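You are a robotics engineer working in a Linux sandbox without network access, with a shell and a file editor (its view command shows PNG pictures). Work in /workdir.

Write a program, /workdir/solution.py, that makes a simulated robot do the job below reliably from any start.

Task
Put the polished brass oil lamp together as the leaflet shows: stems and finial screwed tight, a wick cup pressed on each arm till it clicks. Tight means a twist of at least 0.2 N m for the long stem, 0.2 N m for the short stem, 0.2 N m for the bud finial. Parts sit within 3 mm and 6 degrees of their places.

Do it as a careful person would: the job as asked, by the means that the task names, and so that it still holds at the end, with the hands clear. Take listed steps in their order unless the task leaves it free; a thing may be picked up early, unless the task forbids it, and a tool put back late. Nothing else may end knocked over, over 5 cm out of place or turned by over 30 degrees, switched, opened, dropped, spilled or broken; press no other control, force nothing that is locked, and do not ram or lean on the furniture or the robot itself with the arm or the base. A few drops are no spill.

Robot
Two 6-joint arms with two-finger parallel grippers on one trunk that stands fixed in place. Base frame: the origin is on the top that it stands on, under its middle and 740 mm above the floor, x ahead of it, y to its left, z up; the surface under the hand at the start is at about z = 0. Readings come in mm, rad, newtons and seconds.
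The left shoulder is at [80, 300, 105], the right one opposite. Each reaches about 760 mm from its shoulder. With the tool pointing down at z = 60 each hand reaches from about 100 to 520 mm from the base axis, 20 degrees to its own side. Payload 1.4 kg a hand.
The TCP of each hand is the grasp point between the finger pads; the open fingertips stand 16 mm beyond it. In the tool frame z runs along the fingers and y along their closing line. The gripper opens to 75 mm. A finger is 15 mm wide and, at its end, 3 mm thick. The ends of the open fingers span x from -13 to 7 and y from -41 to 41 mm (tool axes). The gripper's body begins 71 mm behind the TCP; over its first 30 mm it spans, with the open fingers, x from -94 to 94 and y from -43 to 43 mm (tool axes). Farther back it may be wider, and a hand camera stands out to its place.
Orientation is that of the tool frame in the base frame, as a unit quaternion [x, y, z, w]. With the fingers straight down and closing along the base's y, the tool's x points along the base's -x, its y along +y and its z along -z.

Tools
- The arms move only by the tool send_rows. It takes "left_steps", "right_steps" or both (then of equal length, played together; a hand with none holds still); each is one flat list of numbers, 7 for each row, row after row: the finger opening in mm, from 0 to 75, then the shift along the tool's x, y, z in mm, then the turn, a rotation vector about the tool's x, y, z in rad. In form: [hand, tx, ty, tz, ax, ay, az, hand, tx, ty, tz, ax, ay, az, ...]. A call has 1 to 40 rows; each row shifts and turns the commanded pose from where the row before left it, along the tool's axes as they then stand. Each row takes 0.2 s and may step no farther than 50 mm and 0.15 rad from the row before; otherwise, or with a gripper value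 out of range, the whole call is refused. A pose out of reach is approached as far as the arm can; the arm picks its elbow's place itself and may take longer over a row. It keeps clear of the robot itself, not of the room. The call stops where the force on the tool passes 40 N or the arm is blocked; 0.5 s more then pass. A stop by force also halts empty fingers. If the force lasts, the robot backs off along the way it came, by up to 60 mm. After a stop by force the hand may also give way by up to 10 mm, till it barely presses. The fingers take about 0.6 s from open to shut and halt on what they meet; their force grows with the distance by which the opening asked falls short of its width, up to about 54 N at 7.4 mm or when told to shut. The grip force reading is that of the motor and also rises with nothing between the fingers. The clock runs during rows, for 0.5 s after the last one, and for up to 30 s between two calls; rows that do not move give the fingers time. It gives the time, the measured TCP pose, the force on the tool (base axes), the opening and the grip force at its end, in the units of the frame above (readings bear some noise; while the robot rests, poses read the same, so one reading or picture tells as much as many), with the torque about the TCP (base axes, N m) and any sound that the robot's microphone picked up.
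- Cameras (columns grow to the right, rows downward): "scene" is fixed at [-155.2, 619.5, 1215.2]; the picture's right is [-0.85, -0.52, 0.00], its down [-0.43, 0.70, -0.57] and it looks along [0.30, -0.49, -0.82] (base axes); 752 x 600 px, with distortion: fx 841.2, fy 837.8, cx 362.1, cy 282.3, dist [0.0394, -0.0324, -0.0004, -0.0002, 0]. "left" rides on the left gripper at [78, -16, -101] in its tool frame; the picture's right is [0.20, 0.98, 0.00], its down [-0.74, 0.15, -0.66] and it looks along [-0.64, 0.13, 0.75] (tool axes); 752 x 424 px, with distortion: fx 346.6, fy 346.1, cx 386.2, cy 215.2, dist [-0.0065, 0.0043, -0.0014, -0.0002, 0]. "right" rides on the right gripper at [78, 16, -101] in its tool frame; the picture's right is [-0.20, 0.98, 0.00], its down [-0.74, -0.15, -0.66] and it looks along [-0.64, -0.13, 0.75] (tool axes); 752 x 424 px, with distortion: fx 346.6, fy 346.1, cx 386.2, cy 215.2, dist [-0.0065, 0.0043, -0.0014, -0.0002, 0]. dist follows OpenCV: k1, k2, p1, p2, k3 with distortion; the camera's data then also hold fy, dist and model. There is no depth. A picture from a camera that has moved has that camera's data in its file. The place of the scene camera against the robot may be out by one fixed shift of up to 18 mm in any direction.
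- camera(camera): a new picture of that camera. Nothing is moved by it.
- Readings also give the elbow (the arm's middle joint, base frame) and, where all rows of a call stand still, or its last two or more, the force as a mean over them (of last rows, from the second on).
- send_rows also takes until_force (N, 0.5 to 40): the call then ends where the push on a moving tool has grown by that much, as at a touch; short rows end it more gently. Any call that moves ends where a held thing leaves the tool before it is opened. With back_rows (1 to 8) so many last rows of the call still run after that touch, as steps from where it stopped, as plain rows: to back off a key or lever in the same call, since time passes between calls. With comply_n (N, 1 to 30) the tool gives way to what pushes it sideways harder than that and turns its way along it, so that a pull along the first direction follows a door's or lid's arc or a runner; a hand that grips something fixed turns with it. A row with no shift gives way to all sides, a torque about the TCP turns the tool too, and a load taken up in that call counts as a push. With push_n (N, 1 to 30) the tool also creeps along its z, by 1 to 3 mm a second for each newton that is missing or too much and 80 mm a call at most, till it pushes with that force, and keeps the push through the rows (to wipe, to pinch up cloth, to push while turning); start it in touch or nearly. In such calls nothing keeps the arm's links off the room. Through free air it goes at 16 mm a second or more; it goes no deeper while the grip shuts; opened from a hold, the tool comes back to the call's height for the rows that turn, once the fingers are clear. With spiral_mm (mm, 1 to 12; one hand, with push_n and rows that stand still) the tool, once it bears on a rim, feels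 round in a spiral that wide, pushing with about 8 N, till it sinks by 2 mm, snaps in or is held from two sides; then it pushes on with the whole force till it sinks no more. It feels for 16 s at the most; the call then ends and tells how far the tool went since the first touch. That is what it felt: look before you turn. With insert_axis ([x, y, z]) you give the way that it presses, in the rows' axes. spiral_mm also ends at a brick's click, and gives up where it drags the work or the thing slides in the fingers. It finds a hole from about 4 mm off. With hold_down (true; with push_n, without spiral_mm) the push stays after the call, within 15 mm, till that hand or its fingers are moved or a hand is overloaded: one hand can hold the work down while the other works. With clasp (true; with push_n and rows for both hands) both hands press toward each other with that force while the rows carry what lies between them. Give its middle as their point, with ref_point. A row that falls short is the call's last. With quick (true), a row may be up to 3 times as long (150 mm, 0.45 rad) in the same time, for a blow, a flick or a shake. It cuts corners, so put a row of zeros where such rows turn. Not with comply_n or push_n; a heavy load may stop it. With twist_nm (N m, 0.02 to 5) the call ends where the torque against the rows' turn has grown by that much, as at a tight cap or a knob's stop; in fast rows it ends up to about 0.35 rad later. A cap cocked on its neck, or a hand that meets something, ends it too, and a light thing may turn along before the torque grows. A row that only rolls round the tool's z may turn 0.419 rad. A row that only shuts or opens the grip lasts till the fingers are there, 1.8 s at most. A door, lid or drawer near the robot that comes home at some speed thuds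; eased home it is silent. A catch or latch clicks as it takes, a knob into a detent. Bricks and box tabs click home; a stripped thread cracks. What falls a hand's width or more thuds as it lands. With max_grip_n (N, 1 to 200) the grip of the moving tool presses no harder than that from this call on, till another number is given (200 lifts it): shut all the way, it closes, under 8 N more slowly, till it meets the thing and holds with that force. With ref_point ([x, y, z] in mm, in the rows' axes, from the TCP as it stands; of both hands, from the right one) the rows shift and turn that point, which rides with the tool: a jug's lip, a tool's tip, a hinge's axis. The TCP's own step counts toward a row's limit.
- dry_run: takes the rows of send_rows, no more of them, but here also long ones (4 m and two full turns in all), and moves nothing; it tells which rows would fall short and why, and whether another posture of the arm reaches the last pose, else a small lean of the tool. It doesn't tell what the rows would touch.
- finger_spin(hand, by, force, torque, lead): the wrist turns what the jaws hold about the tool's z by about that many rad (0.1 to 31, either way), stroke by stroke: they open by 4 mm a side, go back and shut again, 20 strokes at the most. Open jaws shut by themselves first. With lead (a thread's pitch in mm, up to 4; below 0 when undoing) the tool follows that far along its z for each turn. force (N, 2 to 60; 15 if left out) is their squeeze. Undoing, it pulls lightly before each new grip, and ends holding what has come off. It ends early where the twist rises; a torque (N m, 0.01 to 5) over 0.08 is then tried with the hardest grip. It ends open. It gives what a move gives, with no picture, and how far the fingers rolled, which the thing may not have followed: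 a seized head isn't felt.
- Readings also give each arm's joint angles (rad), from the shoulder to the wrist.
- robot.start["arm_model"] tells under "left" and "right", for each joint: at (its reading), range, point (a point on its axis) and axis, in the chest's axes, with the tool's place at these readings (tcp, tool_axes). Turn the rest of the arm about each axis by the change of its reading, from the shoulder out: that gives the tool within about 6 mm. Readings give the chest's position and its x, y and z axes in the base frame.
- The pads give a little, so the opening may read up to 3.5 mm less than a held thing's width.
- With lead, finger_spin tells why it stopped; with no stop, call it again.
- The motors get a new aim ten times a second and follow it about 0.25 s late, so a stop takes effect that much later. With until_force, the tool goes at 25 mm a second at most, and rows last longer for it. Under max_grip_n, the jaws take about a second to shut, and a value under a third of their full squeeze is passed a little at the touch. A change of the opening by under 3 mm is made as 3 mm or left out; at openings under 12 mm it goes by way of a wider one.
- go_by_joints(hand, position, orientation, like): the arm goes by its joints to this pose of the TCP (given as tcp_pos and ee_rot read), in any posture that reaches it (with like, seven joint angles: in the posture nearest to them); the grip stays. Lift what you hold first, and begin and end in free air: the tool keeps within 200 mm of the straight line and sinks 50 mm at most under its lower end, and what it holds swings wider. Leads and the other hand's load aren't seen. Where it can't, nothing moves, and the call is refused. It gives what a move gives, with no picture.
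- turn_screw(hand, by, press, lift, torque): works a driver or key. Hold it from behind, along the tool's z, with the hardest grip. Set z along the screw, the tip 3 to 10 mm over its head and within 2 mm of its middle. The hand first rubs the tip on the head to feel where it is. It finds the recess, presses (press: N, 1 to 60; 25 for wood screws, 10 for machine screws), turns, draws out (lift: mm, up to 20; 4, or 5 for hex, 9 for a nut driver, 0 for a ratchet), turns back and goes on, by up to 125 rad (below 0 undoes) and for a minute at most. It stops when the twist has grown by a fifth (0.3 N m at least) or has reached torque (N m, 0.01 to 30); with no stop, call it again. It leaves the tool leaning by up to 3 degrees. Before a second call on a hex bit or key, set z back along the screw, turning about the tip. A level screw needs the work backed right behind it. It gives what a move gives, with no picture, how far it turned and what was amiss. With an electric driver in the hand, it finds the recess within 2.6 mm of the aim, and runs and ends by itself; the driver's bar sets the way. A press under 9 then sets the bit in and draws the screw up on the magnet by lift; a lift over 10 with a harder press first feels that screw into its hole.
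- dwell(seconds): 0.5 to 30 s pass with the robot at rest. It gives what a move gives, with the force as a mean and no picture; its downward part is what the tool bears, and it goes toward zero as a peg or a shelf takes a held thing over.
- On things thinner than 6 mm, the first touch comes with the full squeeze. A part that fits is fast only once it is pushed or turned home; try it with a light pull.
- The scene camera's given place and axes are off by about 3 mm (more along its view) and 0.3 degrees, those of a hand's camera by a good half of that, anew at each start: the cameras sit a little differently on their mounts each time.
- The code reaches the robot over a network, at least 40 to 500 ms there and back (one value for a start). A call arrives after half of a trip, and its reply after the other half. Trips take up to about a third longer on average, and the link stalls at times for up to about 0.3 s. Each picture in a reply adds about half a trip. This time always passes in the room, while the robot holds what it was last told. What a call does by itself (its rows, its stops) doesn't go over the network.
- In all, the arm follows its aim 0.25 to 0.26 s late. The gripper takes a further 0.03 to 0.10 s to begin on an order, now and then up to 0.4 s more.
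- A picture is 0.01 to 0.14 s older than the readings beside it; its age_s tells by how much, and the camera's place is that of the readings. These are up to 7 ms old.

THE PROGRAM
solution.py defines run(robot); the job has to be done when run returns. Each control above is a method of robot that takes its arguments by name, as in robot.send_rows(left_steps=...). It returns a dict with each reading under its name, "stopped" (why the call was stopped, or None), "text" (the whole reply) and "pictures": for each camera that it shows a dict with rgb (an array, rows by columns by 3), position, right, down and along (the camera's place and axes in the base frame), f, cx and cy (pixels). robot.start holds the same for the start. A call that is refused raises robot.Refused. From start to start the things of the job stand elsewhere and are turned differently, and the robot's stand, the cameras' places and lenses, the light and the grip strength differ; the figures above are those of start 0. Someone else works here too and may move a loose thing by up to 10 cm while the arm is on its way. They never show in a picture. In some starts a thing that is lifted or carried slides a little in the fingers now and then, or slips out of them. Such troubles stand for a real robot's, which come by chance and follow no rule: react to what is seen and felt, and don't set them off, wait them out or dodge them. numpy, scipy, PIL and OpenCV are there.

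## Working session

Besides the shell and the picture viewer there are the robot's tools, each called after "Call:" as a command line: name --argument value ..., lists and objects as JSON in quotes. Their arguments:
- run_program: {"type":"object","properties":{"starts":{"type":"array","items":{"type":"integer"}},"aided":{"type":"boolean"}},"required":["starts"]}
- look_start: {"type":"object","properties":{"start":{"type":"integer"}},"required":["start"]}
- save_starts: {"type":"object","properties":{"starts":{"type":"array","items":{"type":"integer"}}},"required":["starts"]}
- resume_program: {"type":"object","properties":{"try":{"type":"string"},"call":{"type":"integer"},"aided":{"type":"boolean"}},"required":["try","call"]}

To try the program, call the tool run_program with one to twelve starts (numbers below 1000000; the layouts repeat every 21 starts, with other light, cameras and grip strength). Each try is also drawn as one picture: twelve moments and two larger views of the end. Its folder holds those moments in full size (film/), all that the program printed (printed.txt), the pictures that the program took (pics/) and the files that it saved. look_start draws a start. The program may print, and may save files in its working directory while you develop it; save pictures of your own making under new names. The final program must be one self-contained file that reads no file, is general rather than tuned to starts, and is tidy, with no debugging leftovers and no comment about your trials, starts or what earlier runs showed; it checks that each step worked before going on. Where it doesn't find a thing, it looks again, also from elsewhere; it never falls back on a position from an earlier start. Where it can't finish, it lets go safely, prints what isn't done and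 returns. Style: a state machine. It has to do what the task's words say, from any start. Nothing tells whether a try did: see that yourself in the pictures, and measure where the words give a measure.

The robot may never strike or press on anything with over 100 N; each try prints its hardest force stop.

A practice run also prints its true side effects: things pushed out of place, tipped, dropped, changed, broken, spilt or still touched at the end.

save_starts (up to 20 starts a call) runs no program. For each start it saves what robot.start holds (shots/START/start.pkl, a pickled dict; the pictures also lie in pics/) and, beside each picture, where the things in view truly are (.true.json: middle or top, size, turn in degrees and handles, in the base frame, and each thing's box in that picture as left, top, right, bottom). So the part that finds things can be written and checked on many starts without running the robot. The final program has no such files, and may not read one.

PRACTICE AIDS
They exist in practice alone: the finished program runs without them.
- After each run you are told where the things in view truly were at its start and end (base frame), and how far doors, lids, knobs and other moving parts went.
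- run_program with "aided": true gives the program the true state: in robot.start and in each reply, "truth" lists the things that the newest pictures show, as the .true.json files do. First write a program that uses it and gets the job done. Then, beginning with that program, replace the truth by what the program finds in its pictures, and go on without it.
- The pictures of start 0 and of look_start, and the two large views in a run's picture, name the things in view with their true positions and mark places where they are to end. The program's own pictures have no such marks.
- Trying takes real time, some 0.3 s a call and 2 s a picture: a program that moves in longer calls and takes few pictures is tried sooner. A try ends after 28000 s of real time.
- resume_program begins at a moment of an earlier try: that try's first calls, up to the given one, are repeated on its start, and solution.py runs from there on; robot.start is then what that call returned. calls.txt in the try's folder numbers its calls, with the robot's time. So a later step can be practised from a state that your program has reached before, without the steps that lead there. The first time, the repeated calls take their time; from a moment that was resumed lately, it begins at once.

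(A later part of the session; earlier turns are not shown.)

```bash
cd /workdir; cat src/h_job.py | sed -n 1,420p
```

```text
# --------------------------------------------------------------------------------------------------------- job

ORDER = ["dish", "large", "long", "ring", "small", "short", "star", "finial"] + ["cup"] * 5
# Heights on the lamp of each part's underside and of the tip of the rod that it goes on.
STACK = {"dish": (34.4, 91), "large": (54.5, 91), "long": (82.4, 91), "ring": (132.4, 185.3), "small": (156.3, 185.3),
         "short": (176.3, 185.3), "star": (214.3, 245.3), "finial": (236, 245.3)}
LAMP_CYLINDERS = [(60, 0, 45), (20, 45, 290), (87, 132, 168), (43, 214, 228)]
SITE = np.array([270.0, 0, 0])          # where both arms reach all of the lamp
# Twists in N m. The stems get more than the finial, or tightening that would turn them on, and the star with them.
SNUG, TIGHT = 0.15, 0.28
FULL_TWIST = {"long": 0.45, "short": 0.6, "finial": 0.4}
CARRIED_ON = {"ring": 13 * DEG, "star": 2.7 * DEG}        # how far tightening what comes above turns these parts
THREAD = 1.25                           # mm for a turn
HARDEST_PUSH = 32                       # N


class Job:
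    """The state machine. Each state is a method that returns the next state."""

    def __init__(self, robot):
        self.robot, self.world = robot, World(robot)
        self.arms = left, right = [Arm(robot, self.world, side) for side in SIDES]
        left.other, right.other = right, left
        self.rng = np.random.default_rng(0)
        self.todo = [KINDS[name] for name in ORDER]
        self.arm, self.part, self.seat = left, None, None
        self.site = None                # where the foot is to stand; None once it is there
        self.steps, self.failures = Counter(), Counter()
        self.inspected, self.cleared = [], []
        self.corrections = 0            # how often the part has been gripped again on the lamp
        self.twists = dict(FULL_TWIST)
        self.bumped = False             # whether the last trouble may have shifted the lamp

    def run(self):
        state = self.survey
        while state:
            state = self.step(state)

    @property
    def stage(self):
        return len(self.todo), self.site is None

    def step(self, state):
        """Runs one state. Too much trouble or too many states for one part lead to the end."""
        stage = self.stage
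        self.steps[stage] += 1
        try:
            following = state()
        except (Trouble, self.robot.Refused) as trouble:
            print(f"{state.__name__}: {trouble}")
            self.failures[stage] += 1
            self.bumped = isinstance(trouble, Blocked)
            following = None if state == self.finish else self.recover
        return following and (following if self.failures[stage] < 12 and self.steps[stage] < 100 else self.finish)

    # ---- looking

    def view(self, rooms, point, distance=250, elevation=50 * DEG, beyond=-12 * DEG, variety=0.0):
        """Looks at a point with the hand that can do so best."""
        options = [(cost + variety * self.rng.random(), room.arm, tool)
                   for room in rooms for cost, tool in zip(*view_poses(room, point, distance, elevation, beyond))]
        for cost, arm, tool in sorted(options, key=lambda option: option[0])[:3]:
            if np.isfinite(cost):
                try:
                    if not rooms[0].other:
                        arm.other.park()
                    arm.travel(tool)
                except NoWay:
                    continue
                return self.world.look(arm.side)
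        return []

    def inspect(self, point):
        """Takes a near look at a place on the table, each time from somewhere else."""
        before = self.inspections(point)
        self.inspected.append(point)
        self.view([Room(arm, alone=True) for arm in self.arms], point, 230 if before else 250, variety=3.0 * bool(before))

    def inspections(self, point):
        return sum(norm(point - other) < 40 for other in self.inspected)

    def clear_doubts(self):
        """Inspects all brass that has not been recognised for certain."""
        world = self.world
        for _ in range(30):
            doubts = [place for place in world.leads + [part.centre for part in world.loose() if not part.sure]
                      if self.inspections(place) < 3]
            if not doubts:
                break
            last = self.inspected[-1] if self.inspected else 600 * Y
            self.inspect(min(doubts, key=lambda place: norm(place - last)))

    def search(self, found):
        """Looks all over the table until something is found."""
        world = self.world
        for _ in range(3):
            for arm in self.arms:
                arm.park()
            places = np.stack(grid(np.arange(-120, 800, 50), np.arange(-900, 901, 50), [10]), -1).astype(float)
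            reach = distances(places[:, :2], STAND[3:, :2]).min(1)
            x, y, _ = apply(inverse(world.leaflet_pose()), places).T
            world.unseen = places[(reach < 720) & (distances(places[:, :2], STAND[:, :2]).min(1) > 75)
                                  & ((x < -15) | (np.abs(y) > LEAFLET_WIDTH / 2)) & (world.from_edge(places) > 0)]
            self.inspected = self.inspected[-1:]
            world.look("scene")
            self.clear_doubts()
            while len(world.unseen) and not found():
                last = self.inspected[-1] if self.inspected else SITE
                nearest = np.argmin(norm(world.unseen - last) + norm(world.unseen - SITE))
                place, world.unseen = world.unseen[nearest], np.delete(world.unseen, nearest, 0)
                self.inspect(place)
                self.clear_doubts()
            world.unseen = world.unseen[:0]
            if found():
                return
            for part in world.loose():
                part.sure, part.detail = False, 0.0
        self.failures[self.stage] += 12
        raise Trouble("a part is nowhere to be seen")

    def watch(self, point, elevation=20 * DEG, variety=0.0):
        """Brings the free hand to where it sees a point of the lamp."""
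        return self.view([Room(self.arm.other)], point, 250, elevation, 0.0, variety + 0.3 * self.failures[self.stage])

    def look_with_both(self):
        return self.world.look(self.arm.other.side) + self.world.look(self.arm.side)

    def find_lamp(self, doubt):
        """Looks where the lamp stands after it may have been shifted by about that much."""
        world = self.world
        for attempt in range(4):
            self.shaken(doubt)
            world.look("scene")
            rooms = [Room(arm, alone=True) for arm in self.arms if not arm.load]
            if world.foot in self.view(rooms, world.lamp()[-1].centre * (0, 0, 0.4) + origin(world.foot.pose), 330, 42 * DEG, variety=attempt):
                return
        raise Trouble("the lamp is not to be seen")

    # ---- getting ready

    def survey(self):
        world = self.world
        world.look("scene")
        world.find_leaflet()
        for arm in self.arms:
            world.take_picture(arm.side)
            swing = arm.goal[0]
            arm.swing_to(backward(shift(300 * towards(swing) + 200 * Z) @ attitude(swing, 25 * DEG)))
        for widest in (75, 25):
            for arm in self.arms:
                postures = np.array([arm.resting(outward * DEG) for outward in range(widest, 24, -10)])
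                arm.swing_to(postures[np.argmax(np.minimum(Room(arm).clearance(postures, arm.opening), 25))])
            world.look("scene")
            world.find_leaflet()
        return self.take_stock

    def take_stock(self):
        world = self.world
        if not world.foot:
            self.search(lambda: world.foot)
        for arm in self.arms[::-1]:
            self.view([Room(arm, alone=True)], origin(world.foot.pose), 330, 42 * DEG)
        self.clear_doubts()
        start = origin(world.foot.pose) * (1, 1, 0)
        sites = SITE + np.stack(grid(np.arange(-30, 21, 10), np.arange(-40, 41, 10), [0]), -1)
        self.site = min(sites, key=lambda site: 60 * len(self.in_the_way(start, site)) + norm(site - SITE))
        return self.make_room

    def in_the_way(self, start, end):
        def blocks(part):
            balls = part_balls(part.kind)
            centres = apply(part.pose, balls[:, :3])
            return (np.minimum(segment_distance(centres, start, end), norm(centres - end) - 22) - balls[:, 3]).min() < 90

        return list(filter(blocks, self.world.loose()))

    def lane(self):
        here = origin(self.world.foot.pose) * (1, 1, 0)
        return [here, here if self.site is None else self.site]

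    def hemmed_in(self, part):
        """Whether the half-built lamp would make a part hard to grip when its turn comes."""
        if part in self.cleared or ORDER.index(part.kind.name) <= ORDER.index("ring") or norm(part.centre - self.site) > 230:
            return False
        rooms = [Room(arm, [part], alone=True, extra=[(*self.site[:2], *size) for size in LAMP_CYLINDERS]) for arm in self.arms]
        return all(grasp.cost > 3.2 for room in rooms for grasp in grasps(room, part.kind, part.pose))

    def make_room(self):
        """Takes away what lies between the foot and its site, and what lies too near to that."""
        self.world.look("scene")
        self.clear_doubts()
        start, end = self.lane()
        there = norm(end - start) < 12
        parts = list(filter(self.hemmed_in, self.world.loose())) if there else self.in_the_way(start, end)
        if parts:
            self.part = parts[self.failures[self.stage] % len(parts)]
            self.cleared.append(self.part)
            return self.pick
        if not there:
            return self.slide_foot
        self.site = None
        return self.choose

    def slide_foot(self):
        world, foot = self.world, self.world.foot
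        start, end = self.lane()
        height, opening = GRIPS["foot"].standing * Z, 40
        places = np.linspace(start, end, 3 + int(norm(end - start) / 8)) + height
        options = []
        for arm in self.arms:
            bearings = heading(places - origin(arm.hand.parent.pose))
            for aside, pitch in itertools.product((-0.4, 0, 0.4), (25, 35, 45)):
                turns = attitude(bearings + aside, np.full(len(places), pitch * DEG))
                stages = np.concatenate([shift(places) @ turns, (shift(places + 75 * Z) @ turns)[[0, -1]]])
                options.append((strain(Room(arm, [foot], alone=True), stages[None], opening, 3)[0], arm, turns))
        cost, arm, turns = min(options, key=lambda option: option[0])
        if not np.isfinite(cost):
            raise Trouble("the foot cannot be brought within reach of both arms")
        self.arm = arm
        arm.other.park()
        arm.opening = 75
        arm.travel(shift(places[0] + 75 * Z) @ turns[0])
        for above in (50, 0):
            seen = foot in world.look(arm.side)
            if above and not seen or norm(self.lane()[0] - start) > 20:
                self.find_lamp(30)
                raise Trouble("the foot is not where it was seen")
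            arm.opening = opening
            arm.line(shift(origin(foot.pose) + height + above * Z) @ turns[0])
        arm.settle(2)
        arm.grip(0)
        arm.push = 5 * unit(end - start)
        try:
            arm.through(shift(places) @ turns)
            while (end - origin(arm.hand.pose)) @ unit(end - start) > 5 and norm(arm.push) < 12:
                log("drag", origin(arm.hand.pose) - end, arm.force)  # DEV
                arm.push += 1.5 * unit(end - start)
                arm.send([arm.goal])
        finally:
            arm.relax()
            foot.put(None, shift(origin(arm.hand.pose) * (1, 1, 0)), resting_sigma(foot.local, 6, 0.01))
            arm.grip(opening)
        arm.lift(65)
        self.find_lamp(0)
        return self.make_room

    # ---- fetching

    def choose(self):
        """Settles on the next part."""
        world = self.world
        if self.site is not None:
            return self.make_room
        if not self.todo:
            return self.look_over

        def candidates():
            return [part for part in world.loose(self.todo[0]) if part.sure]

        if not candidates():
            self.search(candidates)
        parts = sorted(candidates(), key=lambda part: norm(part.centre - world.foot.centre) + 500 * tilt_of(part.pose))
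        self.part = parts[self.failures[self.stage] // 3 % len(parts)]
        return self.pick

    def seats(self, kind):
        """Where on the lamp a part may go."""
        foot, rings = self.world.foot, self.world.lamp("ring")
        if kind.name == "cup" and rings:
            pegs = spin("z", np.arange(5) * FIFTH) @ shift([ARM_LENGTH, 0, 13.8])
            return [Seat(rings[0], peg, 7.0) for peg in pegs
                    if all(norm(origin(peg) - origin(cup.local)) > 30 for cup in self.world.lamp("cup"))]
        bottom, tip = STACK[kind.name]
        yaw = heading(rings[0].local[:3, 0]) if rings else np.pi + heading(foot.centre) / 2 - heading(foot.pose[:3, 0])
        yaw += CARRIED_ON.get(kind.name, 0)
        return [Seat(foot, shift(bottom * Z) @ spin("z", yaw), tip - bottom)]

    def due(self, kind):
        return self.site is None and kind in self.todo[:1]

    def fitting_costs(self, kind):
        usual = {(arm, pitch): 0.0 for arm in self.arms for pitch in PITCHES if abs(pitch - GRIPS[kind.name].pitch) < 8}
        return self.due(kind) and fitting_costs(self.arms, kind, self.seats(kind)) or usual

    def plan_grasp(self, part):
        """The best grasp, if there is one, and whether the part is to be fitted with it."""
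        world, kind = self.world, part.kind
        for least in (1.0, -2.5):
            found = [grasp for arm in self.arms for grasp in grasps(Room(arm, [part], alone=True), kind, part.pose, None, least)]
            if found or not self.failures[self.stage]:
                break
        costs = self.fitting_costs(kind)
        direct = direct_grasps(found, costs) if self.due(kind) else []
        if direct and direct[0].cost < 6:
            return direct[0], True
        best, plan = (direct[0].cost, (direct[0], True)) if direct else (np.inf, (None, False))
        for tried, grasp in enumerate(sorted(found, key=lambda grasp: grasp.cost)):
            if best < grasp.cost + 0.4 * tried:
                break
            cost = grasp.cost + best_put_down(world, grasp.arm, part, grasp.hold, self.lane(), costs)[0]
            if cost < best:
                best, plan = cost, (grasp, False)
        log("indirect", best, [d.cost for d in direct[:1]])  # DEV
        return plan

    def make_way(self):
        """Takes a fresh look at a part that cannot be gripped. If that doesn't help, a neighbour is taken away."""
        world, part = self.world, self.part
        print(f"the {part.kind.title} cannot be gripped where it lies")
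        self.failures[self.stage] += 1
        self.inspect(part.centre)
        if part in world.parts and not self.plan_grasp(part)[0]:
            for other in sorted(world.loose(), key=lambda other: norm(other.centre - part.centre) + 60 * self.cleared.count(other)):
                if norm(other.centre - part.centre) < 220 and self.plan_grasp(other)[0]:
                    self.part = other
                    self.cleared.append(other)
                    return self.pick
        return self.choose

    def pick(self):
        world, part, kind = self.world, self.part, self.part.kind
        grasp, direct = self.plan_grasp(part)
        if not grasp:
            return self.make_way
        log("grasp", kind.name, part.centre, grasp.arm.side, grasp.pitch, grasp.cost, direct, "lean", (part.pose @ inverse(grasp.hold))[2, 1] / DEG)  # DEV
        arm = self.arm = grasp.arm
        self.seat, planned = None, part.pose

        def tool(share):
            return backed_off(part.pose @ inverse(grasp.hold), share)

        def still_there():
            seen = part in world.look(arm.side)
            return part in world.parts and norm(origin(part.pose) - origin(planned)) < 20, seen

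        arm.other.park()
        arm.opening = 75 if Room(arm).clearance(arm.solve(tool(1))[None], 75)[0] > 10 else grasp.opening
        arm.travel(tool(1))
        there, seen = still_there()
        if there:
            arm.opening = grasp.opening
            arm.line(tool(0.7))
            arm.settle(2.5)
            there, seen_again = still_there()
        if not there or not (seen or seen_again):
            if part in world.parts:
                part.sure, part.detail = False, 0.0
            world.bad_poses.append(arm.aim)
            raise Trouble(f"the {kind.title} is not where it was seen")
        arm.line(tool(0), step=6)
        if arm.settle(1.2, tries=3) and still_there()[0]:
            arm.line(tool(0))
            if arm.settle(1.2, tries=4):
                self.take_hold()
                arm.line(backed_off(arm.aim))
                world.look(arm.side)
                return self.fit if direct else self.put_down
        world.bad_poses.append(arm.aim)
        raise Trouble(f"the fingers did not get round the {kind.title}")

    def close_on(self, part):
        arm = self.arm
        arm.grip(0)
        if abs(arm.width - GRIPS[part.kind.name].width) > 4:
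            self.world.bad_poses.append(arm.aim)
            raise Trouble(f"the fingers did not close on the {part.kind.title} as they should")

    def take_hold(self):
        arm, part = self.arm, self.part
        self.close_on(part)
        part.put(arm.hand, squared(inverse(arm.hand.pose) @ part.pose, part.kind), [1.5, 0.6, 1.5, 0.02, 0.05, 0.02])
        arm.carry(part)

    def put_down(self):
        world, arm, part, kind = self.world, self.arm, self.part, self.part.kind
        cost, pose = best_put_down(world, arm, part, part.local, self.lane(), self.fitting_costs(kind))
        if pose is None:
            raise Trouble(f"there is no place to put the {kind.title} down")
        log("put down", origin(pose), cost)  # DEV
        self.seat = None
        arm.other.park()
        arm.travel(backed_off(pose @ inverse(squared(part.local, kind))))
        self.allow_for_sliding()
        world.look(arm.side)
        arm.settle(3)
        arm.line(shift(-3 * Z) @ pose @ inverse(squared(part.local, kind)), step=6)
        self.let_go(None, laid(part.pose, rest_of(kind, pose)), resting_sigma(pose, 4, 0.1))
        arm.line(backed_off(arm.aim))
        world.look(arm.side)
        return self.choose

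    def allow_for_sliding(self):
        self.part.loosen([2, 0, 2, 0, 0.04, 0])

    def let_go(self, parent, local, sigma):
        self.part.put(parent, local, sigma)
        self.arm.carry(None)
        self.arm.relax()
        self.arm.grip(open_width(self.part.kind, bool(parent)))

    # ---- fitting

    def tool_over_seat(self, height):
        return shift(height * Z) @ self.seat.pose @ inverse(self.part.local)

    def off_seat(self):
        return origin(self.part.pose) - origin(self.seat.pose)

    def fit(self):
        """Brings the held part over its seat and lowers it onto the rod or peg."""
        world, arm, part, kind = self.world, self.arm, self.part, self.part.kind
        room = fitting_room(arm, kind)
        cost, self.seat = min((best_fitting(room, kind, part.local, seat, not kind.round) for seat in self.seats(kind)),
                              key=lambda fitting: fitting[0])
        log("fit cost", cost)  # DEV
        if not np.isfinite(cost):
            raise Trouble(f"the {kind.title} cannot be fitted as it is held")
        depth = self.seat.depth
        arm.other.park()
        arm.travel(self.seat.standoff @ self.tool_over_seat(0))
```

```bash
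cd /workdir; cat src/h_job.py | sed -n 420,730p
```

```text
        arm.travel(self.seat.standoff @ self.tool_over_seat(0))
        self.watch(origin(self.seat.pose) + depth * Z)
        arm.heard, self.corrections = "", 0
        for attempt in range(4):
            if attempt:
                self.watch(origin(self.seat.pose) + depth * Z, 25 * DEG, 4.0)
                part.loosen([5, 1, 5, 0, 0, 0])
            self.align(depth + 6)
            sunk = self.enter(depth)
            if kind.screwed:
                self.turn_by(-55 * DEG)
            elif sunk:
                return self.press if kind.name == "cup" else self.lower
            if not self.withdraw():
                return self.screw if kind.screwed else self.step_back
        raise Trouble(f"the {kind.title} does not go on")

    def align(self, height):
        for attempt in range(6):
            if attempt == 0 or not seen:
                self.allow_for_sliding()
                self.shaken(3.0 * attempt)
            found = self.look_with_both()
            seen = self.part in found and any(part in found for part in self.world.lamp())
            off = self.off_seat() - height * Z
            log("align", seen, off, tilt_of(self.part.pose) / DEG)  # DEV
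            if seen and attempt and norm(off[:2]) < 0.8 and abs(off[2]) < 3:
                return
            if seen:
                self.arm.line(self.tool_over_seat(height), step=5)
                self.arm.settle(0.7, point=origin(self.part.local))
            else:
                self.watch(self.part.centre, variety=3.0)
        if not seen:
            self.arm.lift(25)
            self.find_lamp(30)
            raise Trouble(f"the {self.part.kind.title} and the lamp are not both in sight")

    def enter(self, depth):
        """Lowers the part over the tip, and feels round for the hole if it rests on the tip."""
        arm = self.arm
        arm.line(self.tool_over_seat(depth - 9), step=2)
        for radius in (3, 5, None):
            off = self.off_seat()
            log("enter", off - depth * Z)  # DEV
            if off[2] < depth - 3.5 and norm(off[:2]) < 6:
                return True
            if radius:
                share = np.arange(1, 25) / 24
                arm.through(shift(radius * np.sin(np.pi * share)[:, None] * towards(25 * share)) @ arm.aim)
                self.world.foot.loosen([0.5, 0.5, 0, 0, 0, 0])
        return False

    def withdraw(self):
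        """Takes the held part off the lamp if it follows a light pull. If it has caught, it is left there."""
        part, seat = self.part, self.seat
        if self.arm.yields_to(5 if part.kind.screwed else 3.5):
            self.arm.line(self.tool_over_seat(seat.depth + 15), step=6)
            return True
        self.leave_on_lamp(1.5)
        return False

    def leave_on_lamp(self, doubt):
        part, seat = self.part, self.seat
        local = shift(max(0, self.off_seat()[2]) * Z) @ seat.local @ spin("z", self.twist_on_seat())
        self.let_go(seat.base, local, [0.5, 0.5, doubt, 0.005, 0.005, 0.04])

    def twist_on_seat(self):
        return heading((inverse(self.seat.pose) @ self.part.pose)[:3, 0])

    def lower(self):
        """Slides a plain part down its rod and leaves it there."""
        arm = self.arm
        arm.line(self.tool_over_seat(-3), step=4)
        if self.part.kind.name == "star":
            self.look_with_both()
            arm.line(self.tool_over_seat(-3))
        log("lowered", self.off_seat())  # DEV
        self.leave_on_lamp(3.0)
        return self.step_back

    def step_back(self):
        self.arm.lift(self.seat.depth + 15)
        return self.check

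    def turn_by(self, angle, step=0.12, **options):
        """Turns the hand about the lamp's axis."""
        count = 1 + int(abs(angle) / step)
        turns = spin("z", angle * np.arange(1, count + 1) / count)
        return self.arm.through(about(origin(self.seat.pose), turns) @ self.arm.aim, **options)

    def screw(self):
        """Runs a stem or the finial down in quick strokes, and tightens it in a slow one."""
        world, arm, part = self.world, self.arm, self.part
        opening = open_width(part.kind)
        arm.other.park()
        first, last, pitch = best_stroke(Room(arm, [part]), origin(part.pose) + 10 * Z, opening)
        log("stroke", first / DEG, last / DEG, pitch / DEG)  # DEV

        def tool(yaw, above=0.0):
            return shift(origin(part.pose) + (9 + above) * Z) @ attitude(yaw, pitch)

        def stroke(twist, slow):
            """Turns the part clockwise and lets go. Returns whether it met the twist."""
            self.turn_by(wrap(first - heading(arm.aim[:3, 2])))
            world.look(arm.side)
            arm.line(tool(first))
            arm.settle(1.2 if slow else 2.0, tries=4 if slow else 2)
            self.close_on(part)
            bias = arm.bias
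            met = self.turn_by(-min(first - last, 0.99 if slow else np.pi), 0.025 if slow else 0.12, twist_nm=twist)
            turned = wrap(first - heading(arm.hand.pose[:3, 2]))
            log("stroke", twist, met, turned / DEG, arm.torque[2], self.off_seat()[2], arm.reply[arm.side + "_gripper_force"], _yaws())  # DEV
            arm.grip(opening)
            part.local = shift(-THREAD * turned / (2 * np.pi) * Z) @ part.local
            self.shaken(2.0 if met or slow else 0.5)
            world.look(arm.side)
            arm.bias = bias
            arm.line(tool(first - turned, 6))
            return met

        arm.grip(opening)
        if norm(origin(arm.aim) - origin(tool(0))) > 20:
            arm.travel(tool((first + last) / 2) @ shift(-60 * Z))
            world.look(arm.side)
        arm.line(tool(np.clip(heading(arm.aim[:3, 2]), last, first), 3), step=6)
        for _ in range(int(45 / (first - last)) + 4):
            if stroke(SNUG, False) and (stroke(self.twists[part.kind.name], True) or stroke(TIGHT, True)):
                part.fast = True
                self.turn_by(wrap((first + last) / 2 - heading(arm.aim[:3, 2])))
                arm.line(arm.aim @ shift(-60 * Z))
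                self.watch(part.centre)
                return self.check
        raise Trouble(f"the {part.kind.title} does not get tight")

    def shaken(self, by):
        """Allows for the lamp and its loose parts having moved a little."""
        world = self.world
        keyed = world.lamp("ring") + world.lamp("star")
        world.foot.loosen([by, by, 0, 0, 0, 0.02 * by * bool(keyed)])
        for part in keyed:
            part.loosen([0, 0, 0, 0, 0, 0.015 * by])

    def push_home(self):
        """Pushes down, harder and harder, until there is a click."""
        arm = self.arm
        for force in [*np.linspace(8, HARDEST_PUSH, 7), 12, 0]:
            if "snap" not in arm.heard or force < norm(arm.push):
                arm.push = -force * Z
                arm.send([arm.goal])
                log("press", force, arm.force, origin(arm.hand.pose) - origin(arm.aim), arm.heard)  # DEV

    def press(self):
        """Presses the held cup on its peg and leaves it there."""
        self.arm.line(self.tool_over_seat(0))
        self.push_home()
        self.leave_on_lamp(2.0)
        return self.step_back

    def press_on_top(self):
        """Presses with the fingertips on a cup that is on its peg but has not clicked."""
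        fingertips = shift(self.part.kind.height * Z) @ attitude(0, 30 * DEG) @ shift(-FINGER[0, [0, 2, 1]] * (1, 0, 1))
        self.reach_for_part(inverse(fingertips), 16)
        self.push_home()
        self.arm.relax()
        return self.step_back

    def check(self):
        """Makes sure that the part sits where it belongs."""
        world, part, kind, seat = self.world, self.part, self.part.kind, self.seat
        part.fast |= kind.name == "cup" and "snap" in self.arm.heard
        self.shaken(1.0)
        seen = part in self.look_with_both()
        for _ in range(3):
            if not seen:
                part.loosen([0.5, 0.5, 4, 0.02, 0.02, 0.1])
                seen = part in self.watch(part.centre, 28 * DEG, 3.0)
        if not seen:
            self.give_up_part()
            raise Trouble(f"the {kind.title} is not on the lamp")
        if kind.name == "star":
            self.watch(part.centre, 55 * DEG)
            self.seat = seat = self.seats(kind)[0]
        height, twist = self.off_seat()[2], wrap(self.twist_on_seat(), FIFTH) * (kind.name == "star")
        log("check", kind.name, self.off_seat(), twist / DEG, part.fast, _yaws())  # DEV
        if kind.screwed and not part.fast:
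            return self.screw
        self.corrections += 1
        if kind.name == "cup" and not part.fast:
            return self.press_on_top if self.corrections < 3 else self.grip_again
        if not part.fast and self.corrections < 4 and (height > 2.5 or abs(twist) > 2 * DEG):
            return self.grip_again
        part.put(seat.base, shift(origin(seat.local) - origin(part.local)) @ part.local,
                 [0.3, 0.3, 0.4, 0.003, 0.003, 0.015])
        self.todo.pop(0)
        self.part = self.seat = None
        return self.choose

    def give_up_part(self):
        self.world.dropped.add(self.part.kind)
        self.world.leads.append(self.part.centre * (1, 1, 0) + 10 * Z)
        self.world.forget(self.part)
        self.part = self.seat = None

    def reach_for_part(self, hold, opening):
        """Brings a hand from above to the part on the lamp."""
        world, part, kind = self.world, self.part, self.part.kind
        here = self.seat._replace(local=shift(origin(part.local) - origin(self.seat.local)) @ self.seat.local)
        (cost, place), arm = min(((best_fitting(fitting_room(arm, kind, [part]), kind, hold, here, kind.name == "ring"), arm)
                                  for arm in self.arms), key=lambda way: way[0][0])
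        if not np.isfinite(cost):
            raise Trouble(f"the {kind.title} cannot be reached on the lamp")
        self.arm = arm
        arm.other.park()
        arm.opening, arm.heard = opening, ""
        arm.travel(place.standoff @ place.pose @ inverse(hold))
        self.watch(part.centre)
        for above in (20, 6):
            world.look(arm.side)
            arm.line(shift(above * Z) @ place.pose @ inverse(hold), step=6)
            arm.settle(1.0)
        arm.line(place.pose @ inverse(hold), step=3)

    def grip_again(self):
        """Takes hold of a part that is on the lamp but not as it should be."""
        part, kind = self.part, self.part.kind
        self.reach_for_part(holds(kind, GRIPS[kind.name].pitch, kind.usual_rest) @ spin("z", FIFTH / 2), open_width(kind))
        self.take_hold()
        twist = self.twist_on_seat()
        self.seat = self.seat._replace(local=self.seat.local @ spin("z", twist - wrap(twist, FIFTH) * (kind.name == "star")))
        if kind.name != "cup":
            return self.lower
        if self.withdraw():
            raise Trouble("the wick cup does not click")
        part.fast = True
        return self.step_back

    # ---- ending

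    def recover(self):
        """Gets the hand free and clear after trouble."""
        world, arm, part, seat = self.world, self.arm, self.part, self.seat
        over_seat = bool(arm.load and seat) and norm(self.off_seat()[:2]) < 10
        if arm.load and arm.width < 6:
            arm.carry(None)
            if over_seat:
                part.put(seat.base, shift(4 * part.kind.screwed * Z) @ seat.local, [0.5, 0.5, 3, 0.01, 0.01, 0.1])
            else:
                self.give_up_part()
        arm.relax()
        if self.bumped and world.foot:
            self.shaken(12.0)
            world.look("scene")
            self.look_with_both()
        if arm.load and (not over_seat or self.off_seat()[2] > seat.depth + 4 or self.withdraw()):
            return self.put_down
        if arm.opening < 10:
            arm.grip(min(75, max(arm.width + 22, open_width(part.kind) if part else 0)))
        if self.part in world.loose():
            self.part.loosen([5, 5, 0, 0, 0, 0.1])
        if Room(arm, alone=True).clearance(arm.goal[None], arm.opening)[0] < 12 and slack(arm.solve(backed_off(arm.aim))) > 0:
            arm.line(backed_off(arm.aim))
        return self.check if self.part in world.lamp() else self.choose if world.foot else self.take_stock

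    def look_over(self):
        """Looks at the finished lamp from both sides. A star that has turned back shows that its stem has loosened."""
        world, seen = self.world, []
        (ring,), (star,), (finial,) = map(world.lamp, ("ring", "star", "finial"))
        self.shaken(2.0)
        star.loosen([0, 0, 0, 0, 0, 0.12])
        for attempt in range(3):
            for arm in self.arms:
                seen += self.view([Room(arm, alone=True)], world.foot.centre + 135 * Z, 270, 36 * DEG, 0.0, 2.0 * attempt)
            missing = [cup for cup in world.lamp("cup") if cup not in seen]
            if not missing:
                break
        for self.part in missing:
            self.todo.append(self.part.kind)
            self.give_up_part()
        if missing:
            raise Trouble("a wick cup has come off")
        twist = wrap(heading((inverse(ring.local) @ star.local)[:3, 0]), FIFTH)
        log("over", [part.kind.name for part in world.lamp() if part not in seen], twist / DEG, _yaws())  # DEV
        if twist > 8 * DEG and self.twists["finial"] < self.twists["short"]:
            self.twists["finial"] = self.twists["short"]
            self.part, self.seat = finial, self.seats(finial.kind)[0]
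            finial.fast = False
            self.todo.append(finial.kind)
            return self.screw
        if abs(twist) > 8 * DEG:
            print("Not done: the points of the star dish are out of line with the arms")
        return self.finish

    def finish(self):
        if self.todo:
            print("Not done:", ", ".join(kind.title for kind in self.todo))
        if self.todo and self.recover() == self.put_down:
            self.put_down()
        for arm in self.arms:
            arm.park()


def run(robot):
    Job(robot).run()
```

```bash
cd /workdir; cat src/f_arm.py
```

```text
# ------------------------------------------------------------------------------------------------------ motion

OVERHANG = 140.0                        # farther beyond the table's edge there may be a wall
MOST_BIAS = 15.0                        # how far the command may lead the hand to make up for friction and sag


class Trouble(Exception):
    """A step did not go as planned."""


class NoWay(Trouble):
    """A motion was not begun because it cannot be carried out."""


class Blocked(Trouble):
    """A motion was cut short."""


class Slipped(Trouble):
    """The held part has left the fingers."""


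def part_balls(kind):
    """Balls (x, y, z, radius) that fill a part."""
    balls = []
    for radius, bottom, top in kind.cylinders:
        if radius > 25:
            size = min((top - bottom) / 2 + 3, 11)
            balls += [(*p, size) for p in circle(radius - size + 2, (bottom + top) / 2, 18)]
            balls += [(*p, size) for p in circle(radius / 2, (bottom + top) / 2, 8)]
        else:
            count = int((top - bottom) / 18) + 1
            balls += [(0, 0, bottom + (top - bottom) * (i + 0.5) / count, radius) for i in range(count)]
    return np.array(balls)


def part_cylinders(kind, pose):
    """Upright cylinders (x, y, radius, bottom, top) round a part."""
    if tilt_of(pose) < 0.2:
        return [(*origin(pose)[:2], r, pose[2, 3] + bottom, pose[2, 3] + top) for r, bottom, top in kind.cylinders]
    balls = part_balls(kind)
    return [(x, y, r, z - r, z + r) for (x, y, z), r in zip(apply(pose, balls[:, :3]), balls[:, 3] + 1)]


def distances(points, others):
    return np.sqrt(np.abs((points ** 2).sum(-1)[..., None] - 2 * points @ others.T + (others ** 2).sum(-1)))


class Room:
    """The obstacles that one arm has to keep clear of, as they stand now."""

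    def __init__(self, arm, without=(), alone=False, extra=()):
        world, self.arm = arm.world, arm
        self.things = np.array([*extra] + [c for part in world.parts if part not in without and part is not arm.load
                                for c in part_cylinders(part.kind, part.pose)]
                               + [(x, y, 30, 0, 30 if world.foot else 95) for x, y, _ in world.leads]).reshape(-1, 5)
        self.to_leaflet = inverse(world.leaflet_pose())
        self.other = None if alone else arm.other.balls(arm.other.hand.read, arm.other.opening, arm.other.load)

    def clearance(self, q, opening, load=None, low=False):
        """Least distance to any obstacle for each set of joint angles. With low, fingertips may touch the table."""
        if len(q) > 200:
            return np.concatenate([self.clearance(q[i:i + 200], opening, load, low) for i in range(0, len(q), 200)])
        centres, radii = self.arm.balls(q, opening, load)

        def from_cylinders(cylinders):
            across = distances(centres[..., :2], cylinders[:, :2]) - cylinders[:, 2]
            up = np.maximum(cylinders[:, 3] - centres[..., 2:], centres[..., 2:] - cylinders[:, 4])
            return np.where((across > 0) & (up > 0), np.hypot(across, up), np.maximum(across, up)).min(-1, initial=500)

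        table, stand = centres[..., 2].copy(), (from_cylinders(STAND) - 8 + radii) / 2
        table[:, LINK_BALLS:LINK_BALLS + FINGERTIP_BALLS] += 40 * low
        stand[:, :UPPER_ARM_BALLS] = 500
        own = norm(centres[:, LINK_BALLS:, None] - centres[:, None, :UPPER_ARM_BALLS]) - radii[:UPPER_ARM_BALLS]
        stand[:, LINK_BALLS:] = np.minimum(stand[:, LINK_BALLS:], own.min(-1))
        x, y, z = np.moveaxis(apply(self.to_leaflet, centres), -1, 0)
        leaflet = np.max([(LEAFLET_LEAN * z - x - 8) / np.hypot(1, LEAFLET_LEAN), np.abs(y) - LEAFLET_WIDTH / 2 - 15,
                          z - LEAFLET_HEIGHT - 10, x - LEAFLET_DEPTH], 0)
        gaps = np.min([from_cylinders(self.things), table, stand, leaflet, self.arm.world.from_edge(centres) + OVERHANG], 0)
        if self.other:
            gaps = np.minimum(gaps, (distances(centres, self.other[0]) - self.other[1]).min(-1) - 30)
        return (gaps - radii).min(-1)

    def route(self, start, goal, rng):
        """Joint angles of the corners of a free path, with as wide a berth as can be had."""
        for berth, tries in ((25, 120), (12, 300), (7, 700)):
            path = Router(self, np.array([start, goal]), berth, rng).search(tries)
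            if path:
                return path[1:]
        raise NoWay("there is no free path")


class Router:
    """Grows a tree of free postures from each end of a way until the two meet."""

    def __init__(self, room, ends, berth, rng):
        self.room, self.arm, self.ends, self.berth, self.rng = room, room.arm, ends, berth, rng
        self.at_ends = room.clearance(ends, self.arm.opening, self.arm.load)

    def free_line(self, a, b):
        """The postures from a toward b as far as they are free, and whether that is all the way."""
        line = np.linspace(a, b, 2 + int(norm((b - a) * JOINT_REACH) / 11))
        for first in range(1, len(line), 16):
            q = line[first:first + 16]
            needed = (self.at_ends - 1.5 + 1.4 * self.berth * distances(q, self.ends)).min(1, initial=self.berth)
            free = self.room.clearance(q, self.arm.opening, self.arm.load) > needed
            if not free.all():
                return line[:first + free.argmin()], False
        return line, True

    def random_posture(self, near):
        arm, rng = self.arm, self.rng
        between = self.ends[0] + rng.uniform(-0.1, 1.1) * (self.ends[1] - self.ends[0])
        swing = between[0] + rng.normal(0, 0.3)
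        high = shift(towards(swing) * rng.uniform(200, 450) + rng.uniform(150, 400) * Z) @ attitude(swing, rng.uniform(0.4, 1.3))
        choices = [backward(high), between + rng.normal(0, 0.25, 6), near + rng.normal(0, 50, 6) / JOINT_REACH,
                   arm.solve(shift(rng.normal(0, 45, 3) + 50 * Z) @ arm.pose_at(near))]
        return np.clip(choices[rng.integers(4)], JOINT_MIN + 0.03, JOINT_MAX - 0.03)

    def search(self, tries):
        if self.free_line(*self.ends)[1]:
            return list(self.ends)
        trees = [[[end]] for end in self.ends]          # for each posture of a tree, the path to it

        def extend(tree, target):
            path = tree[norm((np.array([path[-1] for path in tree]) - target) * JOINT_REACH).argmin()]
            line, reached = self.free_line(path[-1], target)
            if len(line) > 1:
                tree.append(path + [line[-1 if reached else (len(line) * 3) // 4]])
            return len(line) > 1, reached

        for attempt in range(tries):
            tree, other = trees[attempt % 2], trees[1 - attempt % 2]
            if extend(tree, self.random_posture(tree[self.rng.integers(len(tree))][-1]))[0] and extend(other, tree[-1][-1])[1]:
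                return self.shortened(trees[0][-1] + trees[1][-1][-2::-1])
        return None

    def shortened(self, path):
        for _ in range(3):
            for i in range(len(path) - 2, 0, -1):
                before, here, after = path[i - 1:i + 2]
                nearer = (before + 3 * here + after) / 5
                if self.free_line(before, after)[1]:
                    del path[i]
                elif self.free_line(nearer, before)[1] and self.free_line(nearer, after)[1]:
                    path[i] = nearer
        return path


def slack(q):
    """How far joint angles are from their nearest limit."""
    return (np.minimum(q - JOINT_MIN, JOINT_MAX - q)).min(-1)


class Arm:
    """Moves one arm. Joint angles are those of the readings, poses are true ones as far as they are known."""

    def __init__(self, robot, world, side):
        self.robot, self.world, self.side, self.hand = robot, world, side, world.hands[side]
        self.rng = np.random.default_rng(0)
        self.other = self.load = None
        self.push = np.zeros(3)         # force that the hand is to put on what it touches
        self.heard = ""
        self.in_step = True             # whether the commanded pose is known exactly
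        self.read(robot.start)
        self.opening = min(self.width, 75)
        self._restart()

    def read(self, reply):
        self.reply = reply
        q = np.array(reply[self.side + "_joint angles"])[[0, 1, 3, 4, 5, 6]] - (0, 0, 0, 0, np.pi / 2, 0)
        q[[0, 4, 5]] *= -SIDES[self.side]
        self.width = reply[self.side + "_gripper_width"]
        self.force = np.array(reply[self.side + "_contact_force"])
        self.torque = np.array(reply[self.side + "_wrist_torque"])
        self.hand.follow(q, round(self.width))

    def _restart(self):
        """Goes on from a command that equals the readings."""
        self.goal = self.sent = self.hand.read
        self.bias = np.zeros(6)

    def solve(self, pose):
        return backward(inverse(self.hand.parent.pose) @ pose) - self.hand.joints + self.hand.read

    def pose_at(self, q):
        return self.hand.parent.pose @ forward(q + self.hand.joints - self.hand.read)[0]

    @property
    def aim(self):
        return self.pose_at(self.goal)

    def balls(self, q, opening, load):
        """Centres and radii of balls that fill the links, the hand and its load."""
        base = self.hand.parent.pose
        tool, joints = forward(q + self.hand.joints - self.hand.read)
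        links, link_radii = link_balls(joints)
        balls = hand_balls(self.side, round(self.width if load else opening))
        if load:
            carried = part_balls(load.kind)
            balls = np.vstack([balls, np.c_[apply(load.local, carried[:, :3]), carried[:, 3]]])
        return apply(base, np.concatenate([links, apply(tool, balls[:, :3])], -2)), np.r_[link_radii, balls[:, 3]]

    def give(self, q, force):
        """How far the soft joints have to be commanded beyond q for the hand to exert a force."""
        return joint_torques(q, origin(forward(q)[0]), force) / STIFFNESS

    def carry(self, part):
        self.load, self.hand.mass = part, part.kind.mass if part else 0.0

    def send(self, path, **options):
        """Runs through joint angles, one row for each. Returns whether a stop asked for in options came."""
        force = self.push + 9.81 * self.hand.mass * Z
        commands = [self.sent]
        for q in [self.sent] * int(slack(self.sent) < 0.005) + [q + self.bias + self.give(q, force) for q in path]:
            q = np.clip(q, JOINT_MIN + 0.01, JOINT_MAX - 0.01)
            step = inverse(forward(commands[-1])[0]) @ forward(q)[0]
            count = 1 + int(max(norm(origin(step)) / 42, norm(turn_vector(step)) / 0.13))
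            commands += list(np.linspace(commands[-1], q, count + 1)[1:])
        poses = forward(np.array(commands))[0]
        steps = inverse(poses[:-1]) @ poses[1:]
        rows = np.c_[np.full(len(steps), self.opening), origin(steps), turn_vector(steps)]
        self.goal, self.sent = path[-1], commands[-1]
        for first in range(0, len(rows), 40):
            reply = self.robot.send_rows(**{self.side + "_steps": rows[first:first + 40].ravel().tolist()}, **options)
            self.read(reply)
            self.other.read(reply)
            self.heard += str(reply.get("heard", ""))
            short = [key for key in reply if "out of reach" in key]
            if reply["stopped"] or short:
                return self._stopped(reply["stopped"] or str(reply[short[0]]), "torque grew" in str(reply["stopped"]))
        if self.load and self.width < 6:
            raise Slipped(f"the {self.load.kind.title} slipped out of the fingers")
        return False

    def _stopped(self, reason, expected):
        aim = self.aim
        self._restart()
        self.in_step = "now the measured" in reason
        if "left the tool" in reason:
            raise Slipped(f"the {self.load.kind.title if self.load else 'part'} slipped out of the fingers")
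        if not expected:
            self.world.bad_poses.append(aim)
            raise Blocked(reason)
        return True

    def line(self, pose, step=12.0, swing=0.08, **options):
        """Goes straight to a pose."""
        start = self.aim
        move, twist = origin(pose) - origin(start), turn_vector(pose @ inverse(start))
        count = 1 + int(max(norm(move) / step, norm(twist) / swing))
        return self.through([shift(move * s) @ about(origin(start), turn(twist * s)) @ start
                             for s in np.arange(1, count + 1) / count], **options)

    def through(self, poses, **options):
        path = self.solve(np.array(poses))
        if slack(path).min() < -0.01:
            raise NoWay("a pose is out of reach")
        return self.send(path, **options)

    def settle(self, tolerance=1.0, tries=6, point=(0, 0, 0)):
        """Makes up for friction and sag until a point of the hand is where it is meant to be.
        Returns whether the hand is free to go there."""
        before = np.inf
        for attempt in range(tries):
            error = norm((apply(self.aim, point) - apply(self.hand.pose, point)) * (1, 1, 0.6))
            if error < tolerance:
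                break
            if error > max(5, 0.75 * before):
                return False
            before = error
            bias = np.clip(self.bias + (0.9 if attempt == 0 else 0.7) * (self.goal - self.hand.read), -0.1, 0.1)
            self.bias = bias / max(1, norm(origin(self.pose_at(self.goal + bias)) - origin(self.aim)) / MOST_BIAS)
            self.send([self.goal])
        return True

    def relax(self):
        """Takes the strain out of an arm that leans on something."""
        self.push, self.bias = np.zeros(3), np.zeros(6)
        self.send([self.hand.read])

    def grip(self, opening):
        if abs(opening - self.opening) > 2:
            self.opening = opening
            self.send([self.goal])

    def swing_to(self, q):
        """Goes straight to joint angles, starting and ending gently."""
        share = np.linspace(0, 1, 9)[:, None]
        poses = forward(self.goal + share * (q - self.goal))[0]
        steps = inverse(poses[:-1]) @ poses[1:]
        count = 2 + int(max(norm(origin(steps)).sum() / 28, norm(turn_vector(steps)).sum() / 0.085))
        share = np.cumsum(np.minimum(np.minimum(np.arange(count), np.arange(count)[::-1]) + 1, 3))
        self.send(self.goal + (share / share[-1])[:, None] * (q - self.goal))

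    def travel(self, pose):
        """Goes to a pose round all obstacles."""
        goal = self.solve(pose)
        if slack(goal) < -0.01:
            raise NoWay("a pose is out of reach")
        if norm(goal - self.goal) > 0.03:
            self.bias = self.bias * bool(self.load)
            for q in Room(self).route(self.goal, goal, self.rng):
                start = self.goal
                try:
                    self.swing_to(q)
                except Blocked:
                    back = start - self.goal
                    self.swing_to(self.goal + back * 40 / max(40, norm(back * JOINT_REACH)))
                    raise

    def lift(self, height):
        self.line(shift(height * Z) @ self.aim)

    def yields_to(self, pull):
        """Pulls lightly upward and tells whether the hand follows."""
        self.relax()
        before = self.hand.pose[2, 3]
        self.push = pull * Z
        self.send([self.goal] * 3)
        log("pull", self.hand.pose[2, 3] - before)  # DEV
        risen = self.hand.pose[2, 3] - before > 1.5 * pull
        self.relax()
        return risen

    def resting(self, outward=25 * DEG):
        swing = outward * SIDES[self.side]
        return backward(shift(210 * towards(swing) + 260 * Z) @ attitude(swing, 45 * DEG))

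    def park(self):
        self.travel(self.pose_at(self.resting()))
        if not self.load:
            self.grip(75)
        if not self.in_step:
            self.in_step = True
            self.read(self.robot.go_by_joints(hand=self.side, position=list(self.reply[self.side + "_tcp_pos"]),
                                              orientation=list(self.reply[self.side + "_ee_rot"]),
                                              like=list(self.reply[self.side + "_joint angles"])))
            self._restart()
```

```bash
cd /workdir; cat tools/twists.py; python tools/twists.py 30 31 32; cat tools/build.py
```

```text
"star-ring twist (truth) at: last star check (est), 5 strokes before snug, snug, tight, look_over (est); short's turn in its tightening"
import sys,glob,re
def w(a): return (a+36)%72-36
for f in sorted(sum([glob.glob(f'/workdir/runs/{int(r):03d}_*/trace.txt') for r in sys.argv[1:]],[])):
    L=[l for l in open(f) if 'ring:' in l]
    Y=lambda l:{k:int(v) for k,v in re.findall(r'(\w+):(-?\d+)',l)}
    tw=lambda l:w(Y(l)['star']-Y(l)['ring']) if 'star:' in l else None
    c=[l for l in L if 'check star' in l]; s=[l for l in L if ' stroke ' in l and 'finial:' in l]; o=[l for l in L if ' over ' in l]
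    if not c or not s: continue
    k=[i for i,l in enumerate(s) if 'True' in l][0]
    sh=[l for l in L if ' stroke ' in l and 'finial:' not in l and 'short:' in l]; j=[i for i,l in enumerate(sh) if 'True' in l][0]
    print(f.split('/')[-2],'check',tw(c[-1]),'est %.1f'%(float(c[-1].split(']')[1].split()[0])+2*(f.split('/')[-2]>'031')),'| before',tw(s[k-5]),'snug',tw(s[k]),'then',[(l.split()[2],l.split()[3][0],round(float(l.split()[4])),tw(l),Y(l)['short']-Y(s[k])['short']) for l in s[k+1:k+3]],
      '| over',[(tw(l),l.split(']')[1].split()[0]) for l in o[:1]],'| short',[(l.split()[2],l.split()[3][0],round(float(l.split()[4])),Y(l)['short']-Y(sh[j])['short'],Y(l)['long']-Y(sh[j])['long']) for l in sh[j+1:]])
030_start1 check 2 est 1.7 | before 2 snug 2 then [('0.40', 'T', 15, -3, -5)] | over [(-3, '1.10')] | short [('0.60', 'F', 55, -23, -9), ('0.28', 'T', 14, -24, -9)]
030_start10 check 0 est 0.7 | before 1 snug 1 then [('0.40', 'T', 29, -1, -2)] | over [] | short [('0.60', 'T', 36, -29, -9)]
030_start11 check 0 est 0.5 | before 1 snug 1 then [('0.40', 'T', 26, 0, -1)] | over [(1, '-0.89')] | short [('0.60', 'T', 36, -31, -9)]
030_start4 check -1 est -2.0 | before -1 snug -1 then [('0.40', 'T', 8, -3, -2)] | over [] | short [('0.60', 'T', 32, -26, -11)]
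030_start6 check -1 est 0.1 | before -1 snug -1 then [('0.40', 'T', 11, -2, -2)] | over [] | short [('0.60', 'T', 41, -30, -11)]
030_start9 check 2 est 1.7 | before 2 snug 3 then [('0.40', 'T', 13, 1, -2)] | over [(2, '-0.64')] | short [('0.60', 'F', 55, -35, -19), ('0.28', 'T', 0, -35, -19)]
031_start10 check 3 est 1.8 | before 3 snug 3 then [('0.40', 'T', 10, 1, -3)] | over [(0, '-2.29')] | short [('0.60', 'T', 35, -28, -11)]
031_start12 check 1 est 0.8 | before 1 snug 2 then [('0.40', 'T', 16, 1, -2)] | over [(2, '3.62')] | short [('0.60', 'T', 28, -26, -9)]
031_start13 check 3 est 3.3 | before 3 snug 3 then [('0.40', 'T', 10, 2, -2)] | over [(2, '2.15')] | short [('0.60', 'T', 40, -30, -12)]
031_start14 check 3 est 2.1 | before 3 snug 11 then [('0.40', 'T', 10, 11, -2), ('0.15', 'T', 6, 12, 0)] | over [(11, '10.46')] | short [('0.60', 'T', 32, -32, -15)]
031_start2 check 3 est 2.4 | before 3 snug 3 then [('0.40', 'T', 20, 3, -1)] | over [(3, '2.92')] | short [('0.60', 'T', 37, -35, -13)]
031_start20 check 3 est 2.2 | before 3 snug 1 then [('0.40', 'T', 9, 0, -1)] | over [(0, '0.34')] | short [('0.60', 'F', 55, -34, -15), ('0.28', 'T', 0, -34, -15)]
031_start3 check 0 est 0.3 | before 0 snug -1 then [('0.40', 'T', 15, -4, -4)] | over [(-4, '-0.42')] | short [('0.60', 'F', 55, -39, -20), ('0.28', 'T', 1, -38, -19)]
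031_start4 check 4 est 3.6 | before 4 snug 4 then [('0.40', 'T', 13, 3, -2)] | over [(3, '0.21')] | short [('0.60', 'T', 34, -31, -12)]
031_start6 check 1 est 0.0 | before 1 snug 1 then [('0.40', 'T', 8, -4, -4)] | over [(-3, '2.02')] | short [('0.60', 'T', 45, -35, -15)]
032_start14 check 2 est 0.8 | before 2 snug 5 then [('0.40', 'T', 18, -5, -10)] | over [(-4, '2.33')] | short [('0.60', 'T', 32, -31, -20)]
032_start15 check 10 est 3.3 | before 10 snug 8 then [('0.40', 'T', 25, 1, -8)] | over [(1, '5.64')] | short [('0.60', 'T', 37, -35, -15)]
032_start16 check 3 est 1.5 | before 2 snug 2 then [('0.40', 'T', 26, 1, -2)] | over [(1, '3.94')] | short [('0.60', 'F', 56, -42, -22), ('0.28', 'T', 0, -42, -22)]
032_start17 check 3 est 2.3 | before 3 snug 3 then [('0.40', 'T', 22, 1, -1)] | over [(2, '2.11')] | short [('0.60', 'T', 53, -29, -10)]
032_start18 check 2 est 1.6 | before 2 snug 1 then [('0.40', 'T', 20, -1, -2)] | over [(-1, '0.06')] | short [('0.60', 'T', 41, -28, -15)]
032_start19 check -1 est 0.1 | before -1 snug -1 then [('0.40', 'T', 17, -7, -5)] | over [(-7, '0.78')] | short [('0.60', 'T', 32, 332, -16)]
032_start21 check 2 est 2.2 | before 2 snug 2 then [('0.40', 'T', 22, 0, -3)] | over [(-1, '-6.31')] | short [('0.60', 'F', 55, -32, -17), ('0.28', 'T', 1, -32, -17)]
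032_start22 check 4 est 3.9 | before 4 snug 4 then [('0.40', 'T', 13, 2, -2)] | over [(2, '1.85')] | short [('0.60', 'F', 55, -25, -6), ('0.28', 'T', 10, -25, -6)]
032_start30 check 3 est 2.0 | before 2 snug 2 then [('0.40', 'T', 13, 0, -2)] | over [(0, '3.41')] | short [('0.60', 'F', 55, -35, -17), ('0.28', 'T', 1, -34, -17)]
032_start5 check 1 est 1.8 | before 1 snug -1 then [('0.40', 'T', 12, -6, -6)] | over [(-6, '-4.90')] | short [('0.60', 'T', 31, -29, -6)]
032_start7 check 4 est 3.1 | before 4 snug 4 then [('0.40', 'T', 14, 0, -5)] | over [(0, '3.13')] | short [('0.60', 'F', 55, -31, -10), ('0.28', 'T', 10, -32, -10)]
032_start8 check 3 est 2.8 | before 4 snug 3 then [('0.40', 'T', 19, 3, -1)] | over [(3, '6.18')] | short [('0.60', 'T', 42, -27, -12)]
"build.py [dev [RUNDIR CALL] [stop=N]|final]: concatenates src/*.py -> lamp.py (+ solution.py)"
import glob,sys,re
code=''.join(open(f).read().rstrip()+'\n\n\n' for f in sorted(glob.glob('/workdir/src/*.py'))).rstrip()+'\n'
open('/workdir/lamp.py','w').write(code+'\ndef log(*a): pass\n')
if 'final' in sys.argv: open('/workdir/solution.py','w').write(''.join(l for l in code.splitlines(True) if not l.rstrip().endswith('# DEV')))
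if 'dev' in sys.argv:
    opts=dict(a.split('=',1) for a in sys.argv[2:])
    open('/workdir/solution.py','w').write(code+f'\n\nOPTS={opts!r}\n'+open('/workdir/tools/wrap.py').read())
```

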